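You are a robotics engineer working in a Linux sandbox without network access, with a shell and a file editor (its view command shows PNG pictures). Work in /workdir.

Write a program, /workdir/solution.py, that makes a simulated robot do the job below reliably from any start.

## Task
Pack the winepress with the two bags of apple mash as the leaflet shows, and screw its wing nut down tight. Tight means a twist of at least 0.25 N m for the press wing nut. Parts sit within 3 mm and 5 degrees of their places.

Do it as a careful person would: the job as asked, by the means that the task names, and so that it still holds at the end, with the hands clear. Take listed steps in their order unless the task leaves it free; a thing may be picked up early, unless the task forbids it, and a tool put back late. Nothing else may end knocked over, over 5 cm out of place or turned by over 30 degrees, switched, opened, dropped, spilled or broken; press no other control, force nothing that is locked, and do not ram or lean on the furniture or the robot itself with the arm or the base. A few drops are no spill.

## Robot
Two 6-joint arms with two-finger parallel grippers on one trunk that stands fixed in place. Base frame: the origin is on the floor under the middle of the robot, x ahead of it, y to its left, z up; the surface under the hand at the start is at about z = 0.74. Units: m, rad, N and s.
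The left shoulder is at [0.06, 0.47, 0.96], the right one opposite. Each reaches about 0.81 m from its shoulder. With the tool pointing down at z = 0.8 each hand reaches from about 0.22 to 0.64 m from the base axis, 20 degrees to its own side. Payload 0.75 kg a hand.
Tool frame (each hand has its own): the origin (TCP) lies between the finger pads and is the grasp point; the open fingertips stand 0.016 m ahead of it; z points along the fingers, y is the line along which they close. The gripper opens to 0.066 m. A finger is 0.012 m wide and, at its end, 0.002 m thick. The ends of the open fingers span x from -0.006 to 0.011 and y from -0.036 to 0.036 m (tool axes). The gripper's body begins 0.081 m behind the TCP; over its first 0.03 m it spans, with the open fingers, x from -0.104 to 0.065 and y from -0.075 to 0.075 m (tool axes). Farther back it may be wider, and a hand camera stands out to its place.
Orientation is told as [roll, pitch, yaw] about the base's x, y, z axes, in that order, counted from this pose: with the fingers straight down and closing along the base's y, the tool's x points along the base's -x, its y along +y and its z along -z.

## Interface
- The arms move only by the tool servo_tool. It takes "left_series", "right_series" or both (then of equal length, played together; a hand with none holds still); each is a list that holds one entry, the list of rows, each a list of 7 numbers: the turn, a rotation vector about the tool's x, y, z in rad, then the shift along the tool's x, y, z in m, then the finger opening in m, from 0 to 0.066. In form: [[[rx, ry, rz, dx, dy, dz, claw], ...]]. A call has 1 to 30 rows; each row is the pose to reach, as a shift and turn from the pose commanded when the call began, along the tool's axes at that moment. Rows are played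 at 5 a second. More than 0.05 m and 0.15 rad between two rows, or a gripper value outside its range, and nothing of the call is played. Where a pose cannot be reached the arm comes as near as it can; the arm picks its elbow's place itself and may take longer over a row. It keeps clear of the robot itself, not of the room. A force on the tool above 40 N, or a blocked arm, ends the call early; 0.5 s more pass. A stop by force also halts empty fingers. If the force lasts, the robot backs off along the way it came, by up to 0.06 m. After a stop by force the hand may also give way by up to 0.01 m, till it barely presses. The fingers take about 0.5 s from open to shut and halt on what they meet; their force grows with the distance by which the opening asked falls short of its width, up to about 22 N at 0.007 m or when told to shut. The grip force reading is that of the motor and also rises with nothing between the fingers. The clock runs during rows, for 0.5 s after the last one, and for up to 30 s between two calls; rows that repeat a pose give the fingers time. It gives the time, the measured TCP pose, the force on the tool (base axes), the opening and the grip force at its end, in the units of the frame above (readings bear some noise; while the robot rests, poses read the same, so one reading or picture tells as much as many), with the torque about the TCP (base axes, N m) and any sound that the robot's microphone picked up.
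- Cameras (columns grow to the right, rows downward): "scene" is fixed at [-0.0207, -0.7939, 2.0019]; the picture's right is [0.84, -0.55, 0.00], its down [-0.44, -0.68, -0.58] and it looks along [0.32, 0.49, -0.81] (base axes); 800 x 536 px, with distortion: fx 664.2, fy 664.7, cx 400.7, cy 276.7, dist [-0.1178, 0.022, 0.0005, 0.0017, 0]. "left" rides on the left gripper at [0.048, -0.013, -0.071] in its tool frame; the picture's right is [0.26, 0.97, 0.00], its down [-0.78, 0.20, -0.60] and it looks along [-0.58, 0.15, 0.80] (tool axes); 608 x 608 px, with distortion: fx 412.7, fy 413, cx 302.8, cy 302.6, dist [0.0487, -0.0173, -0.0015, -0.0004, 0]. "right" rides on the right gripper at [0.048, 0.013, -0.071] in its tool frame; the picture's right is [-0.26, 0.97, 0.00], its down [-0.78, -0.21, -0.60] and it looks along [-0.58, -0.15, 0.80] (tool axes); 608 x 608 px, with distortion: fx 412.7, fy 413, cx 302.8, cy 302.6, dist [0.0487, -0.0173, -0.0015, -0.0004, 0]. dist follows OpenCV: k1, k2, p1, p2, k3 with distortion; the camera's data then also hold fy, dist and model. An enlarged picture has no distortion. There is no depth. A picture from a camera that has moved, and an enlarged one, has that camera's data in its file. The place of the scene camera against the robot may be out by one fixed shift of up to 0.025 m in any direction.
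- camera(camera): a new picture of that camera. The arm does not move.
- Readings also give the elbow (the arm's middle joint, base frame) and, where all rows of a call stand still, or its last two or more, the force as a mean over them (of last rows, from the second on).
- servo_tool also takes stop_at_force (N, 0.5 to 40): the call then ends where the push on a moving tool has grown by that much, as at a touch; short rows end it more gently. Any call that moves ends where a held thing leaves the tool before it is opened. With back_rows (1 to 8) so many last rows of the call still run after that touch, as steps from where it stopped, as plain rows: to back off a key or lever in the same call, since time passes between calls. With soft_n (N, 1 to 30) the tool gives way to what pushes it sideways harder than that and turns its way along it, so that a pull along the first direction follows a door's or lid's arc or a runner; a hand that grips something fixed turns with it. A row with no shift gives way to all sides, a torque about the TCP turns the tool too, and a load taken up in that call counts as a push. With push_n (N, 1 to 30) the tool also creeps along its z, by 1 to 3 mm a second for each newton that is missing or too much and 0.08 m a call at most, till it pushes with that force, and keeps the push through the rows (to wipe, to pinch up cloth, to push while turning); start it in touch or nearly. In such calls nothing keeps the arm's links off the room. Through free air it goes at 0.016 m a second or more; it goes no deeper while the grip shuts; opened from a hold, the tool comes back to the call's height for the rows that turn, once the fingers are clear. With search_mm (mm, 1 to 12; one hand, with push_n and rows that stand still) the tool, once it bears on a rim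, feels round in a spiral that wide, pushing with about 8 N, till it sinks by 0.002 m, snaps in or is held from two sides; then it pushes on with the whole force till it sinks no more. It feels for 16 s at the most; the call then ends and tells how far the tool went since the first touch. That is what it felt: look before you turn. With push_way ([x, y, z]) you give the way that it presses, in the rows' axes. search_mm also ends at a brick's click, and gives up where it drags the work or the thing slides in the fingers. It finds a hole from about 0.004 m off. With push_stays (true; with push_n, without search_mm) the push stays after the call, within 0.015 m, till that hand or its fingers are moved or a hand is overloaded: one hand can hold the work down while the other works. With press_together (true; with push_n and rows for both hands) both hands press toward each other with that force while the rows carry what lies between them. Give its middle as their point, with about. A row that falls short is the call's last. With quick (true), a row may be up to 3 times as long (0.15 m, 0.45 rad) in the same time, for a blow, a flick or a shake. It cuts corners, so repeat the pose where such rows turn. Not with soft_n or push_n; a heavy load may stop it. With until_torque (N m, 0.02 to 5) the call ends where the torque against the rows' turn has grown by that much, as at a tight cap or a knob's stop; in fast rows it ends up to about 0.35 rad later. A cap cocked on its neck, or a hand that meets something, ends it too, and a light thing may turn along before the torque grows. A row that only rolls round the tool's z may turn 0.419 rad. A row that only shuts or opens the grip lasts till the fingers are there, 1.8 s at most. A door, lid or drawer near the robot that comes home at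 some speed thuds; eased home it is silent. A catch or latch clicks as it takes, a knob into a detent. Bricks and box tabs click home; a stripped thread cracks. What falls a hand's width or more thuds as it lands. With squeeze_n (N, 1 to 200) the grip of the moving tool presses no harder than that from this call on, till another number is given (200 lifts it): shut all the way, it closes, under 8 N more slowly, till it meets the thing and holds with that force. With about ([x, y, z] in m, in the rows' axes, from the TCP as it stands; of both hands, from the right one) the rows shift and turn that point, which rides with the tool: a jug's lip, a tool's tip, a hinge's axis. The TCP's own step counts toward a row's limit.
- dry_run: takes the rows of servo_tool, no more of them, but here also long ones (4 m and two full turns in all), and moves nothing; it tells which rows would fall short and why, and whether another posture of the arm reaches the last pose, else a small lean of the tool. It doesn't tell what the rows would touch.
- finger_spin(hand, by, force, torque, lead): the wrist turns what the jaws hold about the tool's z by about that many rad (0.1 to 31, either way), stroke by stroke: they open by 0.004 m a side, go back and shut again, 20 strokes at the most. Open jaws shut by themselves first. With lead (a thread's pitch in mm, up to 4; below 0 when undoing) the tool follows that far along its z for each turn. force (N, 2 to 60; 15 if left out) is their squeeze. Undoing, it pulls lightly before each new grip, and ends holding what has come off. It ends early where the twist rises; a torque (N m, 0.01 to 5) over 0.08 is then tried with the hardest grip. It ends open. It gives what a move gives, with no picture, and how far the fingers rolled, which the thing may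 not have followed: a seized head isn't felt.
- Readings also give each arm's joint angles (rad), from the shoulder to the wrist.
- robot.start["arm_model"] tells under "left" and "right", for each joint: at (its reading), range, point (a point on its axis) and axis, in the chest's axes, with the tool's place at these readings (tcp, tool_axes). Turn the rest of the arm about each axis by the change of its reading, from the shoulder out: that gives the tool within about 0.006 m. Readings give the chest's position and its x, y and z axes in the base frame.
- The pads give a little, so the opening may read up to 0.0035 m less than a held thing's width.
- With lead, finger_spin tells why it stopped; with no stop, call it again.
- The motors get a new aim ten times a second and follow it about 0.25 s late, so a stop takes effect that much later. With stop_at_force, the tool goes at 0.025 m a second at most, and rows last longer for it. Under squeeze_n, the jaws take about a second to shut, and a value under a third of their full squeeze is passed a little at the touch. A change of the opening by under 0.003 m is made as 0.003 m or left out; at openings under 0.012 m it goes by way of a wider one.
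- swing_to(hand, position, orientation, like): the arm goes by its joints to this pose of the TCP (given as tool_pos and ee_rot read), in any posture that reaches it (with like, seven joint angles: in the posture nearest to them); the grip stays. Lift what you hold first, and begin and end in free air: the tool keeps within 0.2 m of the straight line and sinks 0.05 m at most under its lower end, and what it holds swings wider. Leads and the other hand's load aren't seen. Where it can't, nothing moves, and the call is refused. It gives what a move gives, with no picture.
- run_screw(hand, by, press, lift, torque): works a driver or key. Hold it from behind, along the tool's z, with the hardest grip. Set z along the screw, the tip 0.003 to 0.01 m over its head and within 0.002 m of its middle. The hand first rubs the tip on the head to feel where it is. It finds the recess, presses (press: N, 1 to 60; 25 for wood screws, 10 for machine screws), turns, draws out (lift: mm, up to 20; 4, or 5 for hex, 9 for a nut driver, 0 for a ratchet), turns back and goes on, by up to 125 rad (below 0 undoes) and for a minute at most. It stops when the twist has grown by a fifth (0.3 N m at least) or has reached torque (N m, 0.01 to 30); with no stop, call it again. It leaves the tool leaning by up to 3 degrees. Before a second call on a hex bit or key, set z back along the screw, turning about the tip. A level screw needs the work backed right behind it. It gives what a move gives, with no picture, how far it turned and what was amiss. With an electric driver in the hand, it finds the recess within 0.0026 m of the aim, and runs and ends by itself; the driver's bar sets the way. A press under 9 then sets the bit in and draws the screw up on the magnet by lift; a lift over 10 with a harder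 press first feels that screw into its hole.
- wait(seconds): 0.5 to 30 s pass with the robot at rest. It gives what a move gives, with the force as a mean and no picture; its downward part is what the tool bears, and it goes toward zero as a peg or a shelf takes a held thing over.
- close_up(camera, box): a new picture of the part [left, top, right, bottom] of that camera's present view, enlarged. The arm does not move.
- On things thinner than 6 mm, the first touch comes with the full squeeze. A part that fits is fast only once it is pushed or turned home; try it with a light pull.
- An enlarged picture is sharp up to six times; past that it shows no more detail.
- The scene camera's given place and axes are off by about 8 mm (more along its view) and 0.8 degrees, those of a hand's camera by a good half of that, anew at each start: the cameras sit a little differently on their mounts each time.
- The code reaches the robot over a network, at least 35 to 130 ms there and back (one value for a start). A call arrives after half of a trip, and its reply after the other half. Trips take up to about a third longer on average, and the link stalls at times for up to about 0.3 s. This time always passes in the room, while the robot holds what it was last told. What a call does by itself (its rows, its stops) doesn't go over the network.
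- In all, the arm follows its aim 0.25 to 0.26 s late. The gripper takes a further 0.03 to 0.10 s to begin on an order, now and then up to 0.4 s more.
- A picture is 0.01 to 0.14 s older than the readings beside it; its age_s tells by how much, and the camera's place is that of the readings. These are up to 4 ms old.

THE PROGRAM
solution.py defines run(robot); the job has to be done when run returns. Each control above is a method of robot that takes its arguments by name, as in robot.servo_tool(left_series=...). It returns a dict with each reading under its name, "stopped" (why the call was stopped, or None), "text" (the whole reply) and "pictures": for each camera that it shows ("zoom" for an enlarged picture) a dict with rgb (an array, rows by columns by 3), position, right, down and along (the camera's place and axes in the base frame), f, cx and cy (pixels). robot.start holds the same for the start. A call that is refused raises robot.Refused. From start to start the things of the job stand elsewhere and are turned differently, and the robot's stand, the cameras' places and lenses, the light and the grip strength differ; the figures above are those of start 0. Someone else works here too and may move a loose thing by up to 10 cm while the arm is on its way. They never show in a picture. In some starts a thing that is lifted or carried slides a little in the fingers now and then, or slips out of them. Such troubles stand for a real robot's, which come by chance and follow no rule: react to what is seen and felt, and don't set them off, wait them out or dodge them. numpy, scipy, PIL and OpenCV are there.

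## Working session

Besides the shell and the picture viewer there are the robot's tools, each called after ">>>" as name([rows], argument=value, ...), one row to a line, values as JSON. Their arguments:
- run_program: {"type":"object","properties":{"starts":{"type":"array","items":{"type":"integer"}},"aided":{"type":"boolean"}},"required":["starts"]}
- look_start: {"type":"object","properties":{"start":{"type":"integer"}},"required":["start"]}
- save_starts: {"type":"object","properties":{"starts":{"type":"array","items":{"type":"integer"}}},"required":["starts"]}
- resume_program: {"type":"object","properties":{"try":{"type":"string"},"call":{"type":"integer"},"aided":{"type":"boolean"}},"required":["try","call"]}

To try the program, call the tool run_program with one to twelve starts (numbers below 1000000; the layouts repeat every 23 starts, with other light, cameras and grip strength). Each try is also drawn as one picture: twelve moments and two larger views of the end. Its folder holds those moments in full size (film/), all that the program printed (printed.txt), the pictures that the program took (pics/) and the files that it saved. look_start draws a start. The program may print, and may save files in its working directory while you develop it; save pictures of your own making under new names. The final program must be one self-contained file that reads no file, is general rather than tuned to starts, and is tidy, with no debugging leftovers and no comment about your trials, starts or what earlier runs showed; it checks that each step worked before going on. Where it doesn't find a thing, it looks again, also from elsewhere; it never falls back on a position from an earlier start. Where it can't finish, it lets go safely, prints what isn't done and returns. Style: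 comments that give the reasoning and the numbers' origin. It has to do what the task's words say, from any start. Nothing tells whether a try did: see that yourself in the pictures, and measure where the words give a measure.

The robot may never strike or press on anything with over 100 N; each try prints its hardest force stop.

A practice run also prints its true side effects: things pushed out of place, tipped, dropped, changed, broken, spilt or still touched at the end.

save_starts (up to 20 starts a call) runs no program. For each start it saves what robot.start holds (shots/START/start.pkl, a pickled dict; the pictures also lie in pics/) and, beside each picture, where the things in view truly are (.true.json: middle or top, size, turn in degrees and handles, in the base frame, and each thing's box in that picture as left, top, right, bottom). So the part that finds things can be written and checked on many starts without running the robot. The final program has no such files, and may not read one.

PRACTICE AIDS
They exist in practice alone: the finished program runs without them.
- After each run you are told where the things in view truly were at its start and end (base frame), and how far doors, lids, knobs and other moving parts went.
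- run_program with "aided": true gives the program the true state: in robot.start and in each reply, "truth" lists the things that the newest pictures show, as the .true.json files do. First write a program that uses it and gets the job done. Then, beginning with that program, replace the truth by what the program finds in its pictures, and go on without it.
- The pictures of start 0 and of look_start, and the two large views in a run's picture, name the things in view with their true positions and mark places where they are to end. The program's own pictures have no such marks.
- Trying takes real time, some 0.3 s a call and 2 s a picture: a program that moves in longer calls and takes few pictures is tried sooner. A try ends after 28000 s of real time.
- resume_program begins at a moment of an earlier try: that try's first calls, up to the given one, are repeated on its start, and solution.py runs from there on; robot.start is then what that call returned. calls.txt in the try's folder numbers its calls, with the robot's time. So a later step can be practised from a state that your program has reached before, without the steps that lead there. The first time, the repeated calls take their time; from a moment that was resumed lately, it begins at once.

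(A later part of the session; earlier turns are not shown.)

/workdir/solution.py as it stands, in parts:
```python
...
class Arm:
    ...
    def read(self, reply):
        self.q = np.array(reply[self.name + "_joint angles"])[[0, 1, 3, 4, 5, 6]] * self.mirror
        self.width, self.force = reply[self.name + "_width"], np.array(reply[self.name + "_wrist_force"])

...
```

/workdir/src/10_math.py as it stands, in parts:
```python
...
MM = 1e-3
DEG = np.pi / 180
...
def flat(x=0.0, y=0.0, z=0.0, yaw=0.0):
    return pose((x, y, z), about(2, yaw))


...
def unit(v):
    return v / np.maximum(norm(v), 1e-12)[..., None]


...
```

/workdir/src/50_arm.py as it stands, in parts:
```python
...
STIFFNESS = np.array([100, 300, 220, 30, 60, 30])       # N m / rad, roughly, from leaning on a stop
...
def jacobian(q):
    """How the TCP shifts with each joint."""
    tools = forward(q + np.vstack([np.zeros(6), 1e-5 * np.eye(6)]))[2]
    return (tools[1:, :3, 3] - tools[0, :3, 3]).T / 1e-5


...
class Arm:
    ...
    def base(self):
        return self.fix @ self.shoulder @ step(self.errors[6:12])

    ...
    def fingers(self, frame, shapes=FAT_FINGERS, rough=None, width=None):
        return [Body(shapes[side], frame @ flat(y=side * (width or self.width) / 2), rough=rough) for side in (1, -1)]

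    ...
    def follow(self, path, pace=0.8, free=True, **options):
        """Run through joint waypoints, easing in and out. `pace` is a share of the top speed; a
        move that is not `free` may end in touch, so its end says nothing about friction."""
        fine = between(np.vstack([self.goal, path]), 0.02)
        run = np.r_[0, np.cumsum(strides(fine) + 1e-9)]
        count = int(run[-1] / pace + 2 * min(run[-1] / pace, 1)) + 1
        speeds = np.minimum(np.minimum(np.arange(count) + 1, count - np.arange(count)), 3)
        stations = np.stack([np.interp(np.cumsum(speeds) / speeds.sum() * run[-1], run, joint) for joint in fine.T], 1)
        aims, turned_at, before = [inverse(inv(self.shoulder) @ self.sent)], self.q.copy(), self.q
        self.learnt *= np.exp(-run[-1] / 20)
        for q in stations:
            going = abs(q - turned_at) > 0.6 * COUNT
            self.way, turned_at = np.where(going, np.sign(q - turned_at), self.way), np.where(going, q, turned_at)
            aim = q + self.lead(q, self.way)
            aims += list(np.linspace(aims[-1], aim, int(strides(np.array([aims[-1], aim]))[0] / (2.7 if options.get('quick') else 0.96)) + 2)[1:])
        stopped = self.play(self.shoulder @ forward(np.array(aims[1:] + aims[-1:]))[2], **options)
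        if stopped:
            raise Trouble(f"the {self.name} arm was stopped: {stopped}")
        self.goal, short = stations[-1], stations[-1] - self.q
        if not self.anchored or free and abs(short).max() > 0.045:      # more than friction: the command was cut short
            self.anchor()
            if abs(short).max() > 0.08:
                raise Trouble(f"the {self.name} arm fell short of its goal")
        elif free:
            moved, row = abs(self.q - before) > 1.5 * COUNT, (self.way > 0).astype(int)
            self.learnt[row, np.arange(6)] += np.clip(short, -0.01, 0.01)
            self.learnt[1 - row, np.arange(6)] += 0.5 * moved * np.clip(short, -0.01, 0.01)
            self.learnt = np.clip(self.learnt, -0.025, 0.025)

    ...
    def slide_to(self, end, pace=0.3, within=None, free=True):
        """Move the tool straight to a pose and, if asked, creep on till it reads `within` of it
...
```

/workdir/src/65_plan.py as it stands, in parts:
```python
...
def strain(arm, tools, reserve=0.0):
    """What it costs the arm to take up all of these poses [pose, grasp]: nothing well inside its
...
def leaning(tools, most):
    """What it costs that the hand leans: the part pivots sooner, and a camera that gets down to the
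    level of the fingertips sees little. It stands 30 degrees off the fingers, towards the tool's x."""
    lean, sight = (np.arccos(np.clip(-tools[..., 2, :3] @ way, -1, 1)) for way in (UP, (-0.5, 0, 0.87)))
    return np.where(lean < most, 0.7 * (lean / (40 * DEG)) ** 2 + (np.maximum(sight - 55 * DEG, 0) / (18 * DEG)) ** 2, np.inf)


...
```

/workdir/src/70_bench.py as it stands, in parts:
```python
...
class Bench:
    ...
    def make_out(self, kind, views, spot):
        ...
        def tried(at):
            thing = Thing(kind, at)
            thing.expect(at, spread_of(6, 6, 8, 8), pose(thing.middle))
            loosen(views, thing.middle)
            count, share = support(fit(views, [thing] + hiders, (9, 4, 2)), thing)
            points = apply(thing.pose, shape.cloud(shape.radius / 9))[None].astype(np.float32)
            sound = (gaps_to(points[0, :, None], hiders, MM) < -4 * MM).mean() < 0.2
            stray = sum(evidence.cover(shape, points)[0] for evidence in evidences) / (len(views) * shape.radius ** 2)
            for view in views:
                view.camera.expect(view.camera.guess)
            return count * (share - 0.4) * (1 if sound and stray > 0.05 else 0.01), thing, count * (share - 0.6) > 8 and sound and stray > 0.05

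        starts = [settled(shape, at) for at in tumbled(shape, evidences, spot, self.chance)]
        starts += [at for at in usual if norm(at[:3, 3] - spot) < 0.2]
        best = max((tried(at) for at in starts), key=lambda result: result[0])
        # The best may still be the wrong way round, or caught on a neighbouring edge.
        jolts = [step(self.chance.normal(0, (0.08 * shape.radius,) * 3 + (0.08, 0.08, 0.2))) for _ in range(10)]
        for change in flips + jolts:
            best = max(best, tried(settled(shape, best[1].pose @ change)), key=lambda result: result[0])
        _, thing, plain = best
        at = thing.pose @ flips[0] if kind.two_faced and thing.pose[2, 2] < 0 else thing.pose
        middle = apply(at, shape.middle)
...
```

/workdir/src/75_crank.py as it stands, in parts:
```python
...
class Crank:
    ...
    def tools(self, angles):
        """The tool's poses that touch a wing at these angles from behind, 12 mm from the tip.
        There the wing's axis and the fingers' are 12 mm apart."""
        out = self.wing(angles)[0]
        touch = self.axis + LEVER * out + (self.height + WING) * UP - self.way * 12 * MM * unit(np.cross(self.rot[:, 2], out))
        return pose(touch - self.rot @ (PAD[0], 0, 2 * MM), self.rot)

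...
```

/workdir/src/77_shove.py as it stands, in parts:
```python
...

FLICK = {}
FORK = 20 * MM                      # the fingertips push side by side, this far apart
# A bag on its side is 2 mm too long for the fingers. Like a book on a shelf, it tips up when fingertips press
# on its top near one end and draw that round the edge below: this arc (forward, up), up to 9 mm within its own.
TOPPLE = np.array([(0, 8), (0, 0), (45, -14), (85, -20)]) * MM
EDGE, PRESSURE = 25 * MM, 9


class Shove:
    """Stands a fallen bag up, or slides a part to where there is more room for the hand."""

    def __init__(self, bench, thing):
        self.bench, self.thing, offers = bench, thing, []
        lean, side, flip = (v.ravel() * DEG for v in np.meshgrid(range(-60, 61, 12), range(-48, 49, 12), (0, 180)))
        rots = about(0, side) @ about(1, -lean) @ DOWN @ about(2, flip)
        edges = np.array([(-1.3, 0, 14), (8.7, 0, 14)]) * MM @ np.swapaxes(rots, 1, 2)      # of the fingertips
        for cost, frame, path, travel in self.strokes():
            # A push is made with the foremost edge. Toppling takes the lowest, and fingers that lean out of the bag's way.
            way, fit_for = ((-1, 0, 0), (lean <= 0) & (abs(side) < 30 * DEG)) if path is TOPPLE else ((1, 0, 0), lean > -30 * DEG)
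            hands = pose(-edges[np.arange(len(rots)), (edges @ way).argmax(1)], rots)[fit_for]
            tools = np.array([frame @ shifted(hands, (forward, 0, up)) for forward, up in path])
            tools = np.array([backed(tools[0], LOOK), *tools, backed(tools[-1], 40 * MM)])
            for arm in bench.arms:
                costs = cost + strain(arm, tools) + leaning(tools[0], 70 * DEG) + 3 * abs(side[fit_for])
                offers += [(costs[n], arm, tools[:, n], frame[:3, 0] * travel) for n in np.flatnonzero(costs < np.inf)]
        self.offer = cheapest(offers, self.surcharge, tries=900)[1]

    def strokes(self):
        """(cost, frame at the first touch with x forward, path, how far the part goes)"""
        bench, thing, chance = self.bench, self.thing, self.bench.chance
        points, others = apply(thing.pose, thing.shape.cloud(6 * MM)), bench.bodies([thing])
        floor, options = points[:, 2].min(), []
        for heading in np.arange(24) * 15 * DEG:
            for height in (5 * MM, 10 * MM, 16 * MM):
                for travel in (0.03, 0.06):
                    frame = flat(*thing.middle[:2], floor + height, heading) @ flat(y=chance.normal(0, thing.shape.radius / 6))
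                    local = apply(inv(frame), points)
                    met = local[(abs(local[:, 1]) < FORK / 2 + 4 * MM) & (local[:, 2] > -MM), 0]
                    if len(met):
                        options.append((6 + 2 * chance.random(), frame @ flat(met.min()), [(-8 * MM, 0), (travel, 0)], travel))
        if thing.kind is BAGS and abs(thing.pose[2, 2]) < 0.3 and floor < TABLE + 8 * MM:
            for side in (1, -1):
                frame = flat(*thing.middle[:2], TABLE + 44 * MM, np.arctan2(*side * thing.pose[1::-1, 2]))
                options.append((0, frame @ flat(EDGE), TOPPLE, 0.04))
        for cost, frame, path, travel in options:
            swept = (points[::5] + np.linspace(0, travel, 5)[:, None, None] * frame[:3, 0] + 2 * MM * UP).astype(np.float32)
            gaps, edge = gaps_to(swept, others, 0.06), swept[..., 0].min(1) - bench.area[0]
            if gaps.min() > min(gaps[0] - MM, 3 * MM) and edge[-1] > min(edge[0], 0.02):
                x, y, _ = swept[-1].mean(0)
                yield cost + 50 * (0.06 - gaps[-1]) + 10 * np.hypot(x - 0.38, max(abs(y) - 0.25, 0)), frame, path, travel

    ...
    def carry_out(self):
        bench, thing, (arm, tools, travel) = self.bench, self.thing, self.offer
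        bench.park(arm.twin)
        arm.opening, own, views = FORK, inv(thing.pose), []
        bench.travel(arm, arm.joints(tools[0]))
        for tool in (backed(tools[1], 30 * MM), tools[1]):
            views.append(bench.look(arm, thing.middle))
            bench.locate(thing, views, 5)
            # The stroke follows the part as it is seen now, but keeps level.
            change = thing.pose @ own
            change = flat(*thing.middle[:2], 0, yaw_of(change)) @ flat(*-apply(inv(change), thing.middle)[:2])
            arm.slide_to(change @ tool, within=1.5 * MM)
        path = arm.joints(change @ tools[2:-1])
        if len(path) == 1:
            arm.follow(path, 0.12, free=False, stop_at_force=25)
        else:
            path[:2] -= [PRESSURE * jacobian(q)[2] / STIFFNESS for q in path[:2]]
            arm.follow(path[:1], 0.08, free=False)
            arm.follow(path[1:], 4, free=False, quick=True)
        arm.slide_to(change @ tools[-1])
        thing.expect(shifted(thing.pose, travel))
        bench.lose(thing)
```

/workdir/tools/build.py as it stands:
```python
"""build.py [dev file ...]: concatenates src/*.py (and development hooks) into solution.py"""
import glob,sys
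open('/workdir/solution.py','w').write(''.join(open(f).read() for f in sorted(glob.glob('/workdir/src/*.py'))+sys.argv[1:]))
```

```bash
cd /workdir && cp -r src bak/10 && python3 - <<'E'
import sys
sys.path.insert(0,'/workdir/tools'); from ed import *
cut('77','FLICK = {}','\n\nclass Shove:','''FORK = 20 * MM                      # the fingertips push side by side, this far apart
# A bag on its side is 2 mm too long for the fingers. Like a book on a shelf, it tips up when fingertips
# press on its top near one end and drag that briskly over the edge below: this path, as (forward, up).
TOPPLE = np.array([(0, 8), (0, 0), (88, -18)]) * MM
PRESSURE = 13                       # N: with less the fingertips skid over the cloth
''')
sub('77','frame @ flat(EDGE)','frame @ flat(22 * MM)')
sub('77','''                costs = cost + strain(arm, tools) + leaning(tools[0], 70 * DEG) + 3 * abs(side[fit_for])
''','''                costs = cost + strain(arm, tools) + leaning(tools[0], 70 * DEG) + 3 * abs(side[fit_for])
                # Drawn towards the shoulder, the soft arm lifts off; pushed away from it, it digs in.
                costs -= 1.5 * (path is TOPPLE) * frame[:3, 0] @ unit(thing.middle - arm.base[:3, 3])
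''')
cut('77','            path[:2] -= [PRESSURE','        arm.slide_to(change @ tools[-1])','''            for q, pace in zip(path, (0.08, 9)):
                arm.follow([q - PRESSURE * jacobian(q)[2] / STIFFNESS], pace, free=False)
''')
sub('50',"/ (2.7 if options.get('quick') else 0.96)","/ 0.96")
cut('70',"            return count * (share - 0.4) * (1 if sound","\n        starts = [settled",'''            likely = sound and stray > 0.05
            return count * (share - 0.4) * (1 if likely else 0.01), thing, likely and count * (share - 0.6) > 8
''')
E
sed -n 1,30p src/77_shove.py; cat src/40_fit.py
```

```text
# ---------------------------------------------------------------- where no grasp gets hold of a part

FORK = 20 * MM                      # the fingertips push side by side, this far apart
# A bag on its side is 2 mm too long for the fingers. Like a book on a shelf, it tips up when fingertips
# press on its top near one end and drag that briskly over the edge below: this path, as (forward, up).
TOPPLE = np.array([(0, 8), (0, 0), (88, -18)]) * MM
PRESSURE = 13                       # N: with less the fingertips skid over the cloth


class Shove:
    """Stands a fallen bag up, or slides a part to where there is more room for the hand."""

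    def __init__(self, bench, thing):
        self.bench, self.thing, offers = bench, thing, []
        lean, side, flip = (v.ravel() * DEG for v in np.meshgrid(range(-60, 61, 12), range(-48, 49, 12), (0, 180)))
        rots = about(0, side) @ about(1, -lean) @ DOWN @ about(2, flip)
        edges = np.array([(-1.3, 0, 14), (8.7, 0, 14)]) * MM @ np.swapaxes(rots, 1, 2)      # of the fingertips
        for cost, frame, path, travel in self.strokes():
            # A push is made with the foremost edge. Toppling takes the lowest, and fingers that lean out of the bag's way.
            way, fit_for = ((-1, 0, 0), (lean <= 0) & (abs(side) < 30 * DEG)) if path is TOPPLE else ((1, 0, 0), lean > -30 * DEG)
            hands = pose(-edges[np.arange(len(rots)), (edges @ way).argmax(1)], rots)[fit_for]
            tools = np.array([frame @ shifted(hands, (forward, 0, up)) for forward, up in path])
            tools = np.array([backed(tools[0], LOOK), *tools, backed(tools[-1], 40 * MM)])
            for arm in bench.arms:
                costs = cost + strain(arm, tools) + leaning(tools[0], 70 * DEG) + 3 * abs(side[fit_for])
                # Drawn towards the shoulder, the soft arm lifts off; pushed away from it, it digs in.
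                costs -= 1.5 * (path is TOPPLE) * frame[:3, 0] @ unit(thing.middle - arm.base[:3, 3])
                offers += [(costs[n], arm, tools[:, n], frame[:3, 0] * travel) for n in np.flatnonzero(costs < np.inf)]


# ---------------------------------------------------------------- fitting models to pictures

class Node:
    """A pose that pictures can correct. `guess` and `spread` (three shifts in m, three turns in rad)
    say what is known beforehand; without a spread it is held fixed. The spread counts in the
    room's axes, or in `frame` where one is given."""

    def __init__(self, at, spread=None):
        self.expect(at, spread)

    def expect(self, at, spread=None, frame=None):
        self.pose, self.guess, self.spread = at.copy(), at.copy(), spread
        if spread is not None:
            local = inv(pose(at[:3, 3]) if frame is None else frame) @ at
            self.root = np.kron(np.eye(2), local[:3, :3])
            self.root[:3, 3:] = np.cross(local[:3, 3], local[:3, :3].T).T
            self.root /= np.array(spread)[:, None]


class Body(Node):
    """A shape at a pose. `rough` is how far the real surface departs from the model; a body
    without it only hides what lies behind it."""

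    def __init__(self, shape, at, spread=None, rough=None):
        super().__init__(at, spread)
        self.shape, self.rough = shape, rough


def offset(shape, a, b):
    """The farthest that any corner of a shape at one pose is from where another would have it."""
    return norm(apply(a, shape.corners) - apply(b, shape.corners)).max()


def trace(bodies, origin, rays):
    """What each ray meets first: distance, body (-1: the table or the room), piece, colour, normal."""
    with np.errstate(divide="ignore"):
        depth = np.where(rays[:, 2] < -0.02, (TABLE - origin[2]) / rays[:, 2], 9.0)
    body, piece = np.full(len(rays), -1), np.zeros(len(rays), int)
    colour, normal = np.where(depth < 9, GREEN, OTHER), np.tile(UP, (len(rays), 1))
    for index, b in enumerate(bodies):
        to = apply(b.pose, b.shape.middle) - origin
        near = np.flatnonzero((rays @ to) ** 2 > to @ to - b.shape.radius ** 2)
        if len(near):
            d, p, n = b.shape.cast(apply(inv(b.pose), origin), rays[near] @ b.pose[:3, :3])
            hit = d < depth[near]
            near = near[hit]
            depth[near], body[near], piece[near] = d[hit], index, p[hit]
            colour[near], normal[near] = b.shape.colour[p[hit]], n[hit] @ b.pose[:3, :3].T
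    return depth, body, piece, colour, normal


class Lines:
    """Short search lines across the edges of the bodies that one view should show, each with
    the best few places at which the picture has such an edge."""

    def __init__(self, view, bodies, reach, spacing=7.0):
        self.view, self.bodies, self.reach = view, bodies, reach
        found = [self.sample(i, b, spacing) for i, b in enumerate(bodies) if b.rough]
        self.body, self.edge, self.share, self.point, self.pixel, self.normal, self.range, piece = (
            np.concatenate(column) for column in zip(*found))
        origin = view.camera.pose[:3, 3]
        a, b = (trace(bodies, origin, view.rays(self.pixel + side * self.normal)) for side in (-1.2, 1.2))
        # An edge shows if its own piece lies on one side of it, nothing hides the other side, and the two
        # sides differ in colour, slope or distance. A bag has only its outline, even where a face is edge-on.
        slack = 1.5 * MM + 6 * self.range / view.focal
        for s in (a, b):
            s[0][:] = np.where((s[1] == self.body) & (s[3] == CLOTH), self.range, s[0])
        own = [(s[1] == self.body) & (s[2] == piece) & (abs(s[0] - self.range) < 2 * slack) for s in (a, b)]
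        free = np.minimum(a[0], b[0]) > self.range - slack
        differ = (a[3] != b[3]) | ((a[4] * b[4]).sum(1) < 0.85) | (abs(a[0] - b[0]) > 2 * slack)
        folds = (a[3] == CLOTH) & (b[3] == CLOTH)
        keep = (own[0] | own[1]) & free & differ & ~folds
        for name in ("body", "edge", "share", "point", "pixel", "normal", "range"):
            setattr(self, name, getattr(self, name)[keep])
        self.colours = np.c_[a[3], b[3]][keep]
        rough = np.array([body.rough or 0 for body in bodies])
        self.noise = np.hypot(0.6, rough[self.body] * view.focal / self.range)
        self.offset, self.score = self.search(int(reach))

    def sample(self, index, body, spacing):
        shape, view = body.shape, self.view
        to_camera = inv(view.camera.pose) @ body.pose
        eye = inv(to_camera)[:3, 3]
        front = (shape.planes[:, :3] @ eye > shape.planes[:, 3])[shape.sides]
        crease = np.prod(shape.planes[shape.sides, :3], axis=1).sum(1) < 0.85
        ends = apply(to_camera, shape.corners)[shape.edges]
        edge = np.flatnonzero(((front[:, 0] != front[:, 1]) | (front.all(1) & crease))
                              & (ends[:, :, 2].min(1) > 0.02))
        span = np.diff(view.flatten(ends[edge]), axis=1)[:, 0]
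        count = np.minimum(np.floor(norm(span) / spacing + 0.7), 150).astype(int)
        which = np.repeat(np.arange(len(edge)), count)
        share = (np.arange(len(which)) - (np.cumsum(count) - count)[which] + 0.5) / count[which]
        edge, tips = edge[which], shape.corners[shape.edges[edge[which]]]
        point = tips[:, 0] + share[:, None] * (tips[:, 1] - tips[:, 0])
        seen = apply(to_camera, point)
        pixel = view.flatten(seen)
        columns = (np.full(len(edge), index), edge, share, point, pixel,
                   unit(span[which, ::-1] * (1, -1)), norm(seen), shape.owner[edge])
        return [column[view.inside(pixel, 5)] for column in columns]

    def search(self, reach, keep=4):
        if not len(self.pixel):
            return np.zeros((0, keep)), np.zeros((0, keep))
        along = np.arange(-reach - 4, reach + 5)
        grid = (self.pixel[:, None] + along[:, None] * self.normal[:, None]).astype(np.float32)
        aside = (1.5 * self.normal[:, None, ::-1] * (1, -1)).astype(np.float32)
        rgb = sum(cv2.remap(self.view.rgb, grid + k * aside, None, cv2.INTER_LINEAR,
                            borderMode=cv2.BORDER_REPLICATE) for k in (-1, 0, 1)) / 3
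        chance = colour_chances(rgb) @ ALIKE ** 2
        rows = np.arange(len(rgb))
        a, b = (chance[rows, :, self.colours[:, k]] for k in (0, 1))
        # Behind a body there may be anything, so the table's side need only differ from the body.
        loose = np.isin(self.colours, (GREEN, OTHER))
        a, b = (np.where(loose[:, k, None], np.maximum(x, 0.5 * (1 - y)), x)
                for k, x, y in ((0, a, b), (1, b, a)))
        before, after = (ndimage.uniform_filter1d(x, 2, axis=1) for x in (a, b))
        fits = np.sqrt(np.maximum(before[:, 2:-6] * after[:, 7:-1], 0))
        slope = norm(rgb[:, 2:] - rgb[:, :-2])
        left, mid, right = slope[:, 2:-4], slope[:, 3:-3], slope[:, 4:-2]
        contrast = mid / (rgb[:, 4:-4].mean(2) + 40)
        score = contrast ** 2 / (contrast ** 2 + 0.15 ** 2) * (fits + 0.02)
        score *= (mid >= left) & (mid > right)
        score *= np.where(self.colours[:, :1] == self.colours[:, 1:], 0.5, 1.0)
        offset = along[4:-4] + 0.5 * (right - left) / np.maximum(2 * mid - left - right, 1e-6)
        best = np.argsort(-score, axis=1)[:, :keep]
        return offset[rows[:, None], best], score[rows[:, None], best]

    def measure(self, blur):
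        """Per line: the miss in pixels, its weight, and its slopes against camera and body."""
        view = self.view
        frames = np.array([inv(view.camera.pose) @ b.pose for b in self.bodies])[self.body]
        seen = np.einsum("nij,nj->ni", frames[:, :3, :3], self.point) + frames[:, :3, 3]
        now = ((view.flatten(seen) - self.pixel) * self.normal).sum(1)
        width = np.hypot(blur, 1.5 * self.noise)
        miss = self.offset - now[:, None]
        chance = self.score * np.exp(-0.5 * (miss / width[:, None]) ** 2)
        total = chance.sum(1)
        self.match = total / (total + 0.08)
        self.miss = (chance * miss).sum(1) / (total + 1e-12)
        pull = np.c_[self.normal, -(self.normal * seen[:, :2]).sum(1) / seen[:, 2]] * view.focal / seen[:, 2:]
        in_body = np.einsum("ni,nij->nj", pull, frames[:, :3, :3])
        # Neighbouring lines share their errors, so about six of them count as one.
        weight = self.match / (6 * (self.noise ** 2 + 0.25 * blur ** 2))
        return (self.miss, weight, np.c_[-pull, np.cross(pull, seen)],
                np.c_[in_body, np.cross(self.point, in_body)])


def fit(views, bodies, reaches=(12, 5)):
    """Correct the free cameras and bodies together so that the models' edges lie on the pictures'.
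    Each round searches `reach` mm to both sides and narrows its choice step by step."""
    nodes = [n for n in dict.fromkeys([v.camera for v in views] + bodies) if n.spread is not None]
    slot = {n: slice(6 * k, 6 * k + 6) for k, n in enumerate(nodes)}
    for reach in reaches:
        every = [Lines(v, bodies + v.hiders, max(reach * v.gain, 3)) for v in views]
        for share in np.geomspace(1 / 2, 1 / 8, 6):
            hessian, gradient = np.zeros((6 * len(nodes),) * 2), np.zeros(6 * len(nodes))
            for lines in every:
                miss, weight, by_camera, by_body = lines.measure(max(share * lines.reach, 0.6))
                slopes = np.zeros((len(miss), 6 * len(nodes)))
                if lines.view.camera in slot:
                    slopes[:, slot[lines.view.camera]] = by_camera
                for index, body in enumerate(lines.bodies):
                    if body in slot:
                        slopes[lines.body == index, slot[body]] = by_body[lines.body == index]
                hessian += slopes.T @ (slopes * weight[:, None])
                gradient += slopes.T @ (weight * miss)
            for n in nodes:
                n.information = hessian[slot[n], slot[n]].copy()
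                hessian[slot[n], slot[n]] += n.root.T @ n.root
                gradient[slot[n]] += n.root.T @ n.root @ step_of(inv(n.pose) @ n.guess)
            cov = np.linalg.inv(hessian) if nodes else None
            for n in nodes:
                n.pose, n.cov = n.pose @ step(cov[slot[n]] @ gradient), cov[slot[n], slot[n]]
    for lines in every:
        lines.measure(max(0.4 * lines.view.gain, 0.8))
    return every


def support(every, *bodies):
    """How many lines should show these bodies, and the share of them that found their edge."""
    match = np.concatenate([lines.match[np.isin(lines.body, [k for k, b in enumerate(lines.bodies) if b in bodies])]
                            for lines in every])
    return len(match), (match > 0.5).mean() if len(match) else 0.0


def align(view, bodies, angle, roll):
    """Turn the camera by up to `angle` (and `roll` about its axis) to where the colours of the
    picture best match those of the bodies: a start for fit() that needs no nearby edges."""
    stride = 6
    grid = view.grid(stride)
    small = cv2.blur(view.rgb, (3, 3))[::stride, ::stride]
    chance = colour_chances(small) @ ALIKE
    hidden = trace(view.hiders, view.camera.pose[:3, 3], view.rays(grid.reshape(-1, 2)))[1] >= 0
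    chance[hidden.reshape(small.shape[:2])] = 0.4
    chance = np.pad(cv2.GaussianBlur(chance, (0, 0), 0.7), ((1, 1), (1, 1), (0, 0)), constant_values=0.4)
    for scale in (1.0, 0.3):
        rays = view.rays(grid.reshape(-1, 2))
        _, body, _, colour, _ = trace(bodies, view.camera.pose[:3, 3], rays)
        near = ndimage.binary_dilation((body >= 0).reshape(small.shape[:2]), iterations=2).ravel()
        use = np.flatnonzero(near & (colour != OTHER))
        if not len(use):
            return
        use = use[::1 + len(use) // 1200]
        local = (rays[use] @ view.camera.pose[:3, :3]).astype(np.float32)
        tilts = np.linspace(-1, 1, 13) * angle * scale
        turns = np.stack(np.meshgrid(tilts, tilts, np.linspace(-1, 1, 5) * roll * scale), -1).reshape(-1, 3)
        cell = view.flatten(local @ Rotation.from_rotvec(turns).as_matrix().astype(np.float32)) / stride
        u, v = (np.clip(cell[..., k] + 1.5, 0, chance.shape[1 - k] - 1).astype(int) for k in (0, 1))
        best = chance[v, u, colour[use]].mean(1).argmax()
        view.camera.pose = view.camera.pose @ pose(rot=turn(turns[best]))
```

```bash
cd /workdir && python3 - <<'E'
import sys
sys.path.insert(0,'/workdir/tools'); from ed import *
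sub('77','''                # Drawn towards the shoulder, the soft arm lifts off; pushed away from it, it digs in.
                costs -= 1.5 * (path is TOPPLE) * frame[:3, 0] @ unit(thing.middle - arm.base[:3, 3])
''','''                if path is TOPPLE:              # the fingertips bite best on a stroke away from the shoulder
                    costs -= 1.5 * frame[:3, 0] @ unit(thing.middle - arm.base[:3, 3])
''')
E
python3 tools/build.py dev/hook.py && python3 -c "import ast;ast.parse(open('solution.py').read())" && cat dev/stats.py | head -40
```

```text
import re,sys,glob,numpy as np,collections
S=collections.defaultdict(list)
for f in sorted(sum((glob.glob('/workdir/runs/%s*/log.txt'%p) for p in sys.argv[1:]),[])):
    last=None
    for l in open(f):
        m=re.search(r'centred <(\S+) (\S+) (\S+) \| (\S+) (\S+) (\S+)> true <(\S+) (\S+) (\S+) \|\s+(\S+)>',l)
        if m: last=[float(x) for x in m.groups()]
        m=re.search(r'PUT f\d+ (.*?) True \d+ \S+ <(\S+) (\S+) (\S+) \| (\S+) (\S+) (\S+)> TRUE <(\S+) (\S+) (\S+) \|\s+(\S+)>',l)
        if m and last: S[m.group(1)].append(last+[float(x) for x in m.groups()[1:]]); last=None
np.set_printoptions(precision=1,suppress=True,linewidth=200)
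for k,v in S.items():
    v=np.array(v); print(k,len(v))
    for name,c in (('centred est',[0,1,2,3,4,5]),('centred true',[6,7,8,9]),('put est',[10,11,15]),('put true',[16,17,19])): print('  ',name,v[:,c].mean(0),v[:,c].std(0))
```

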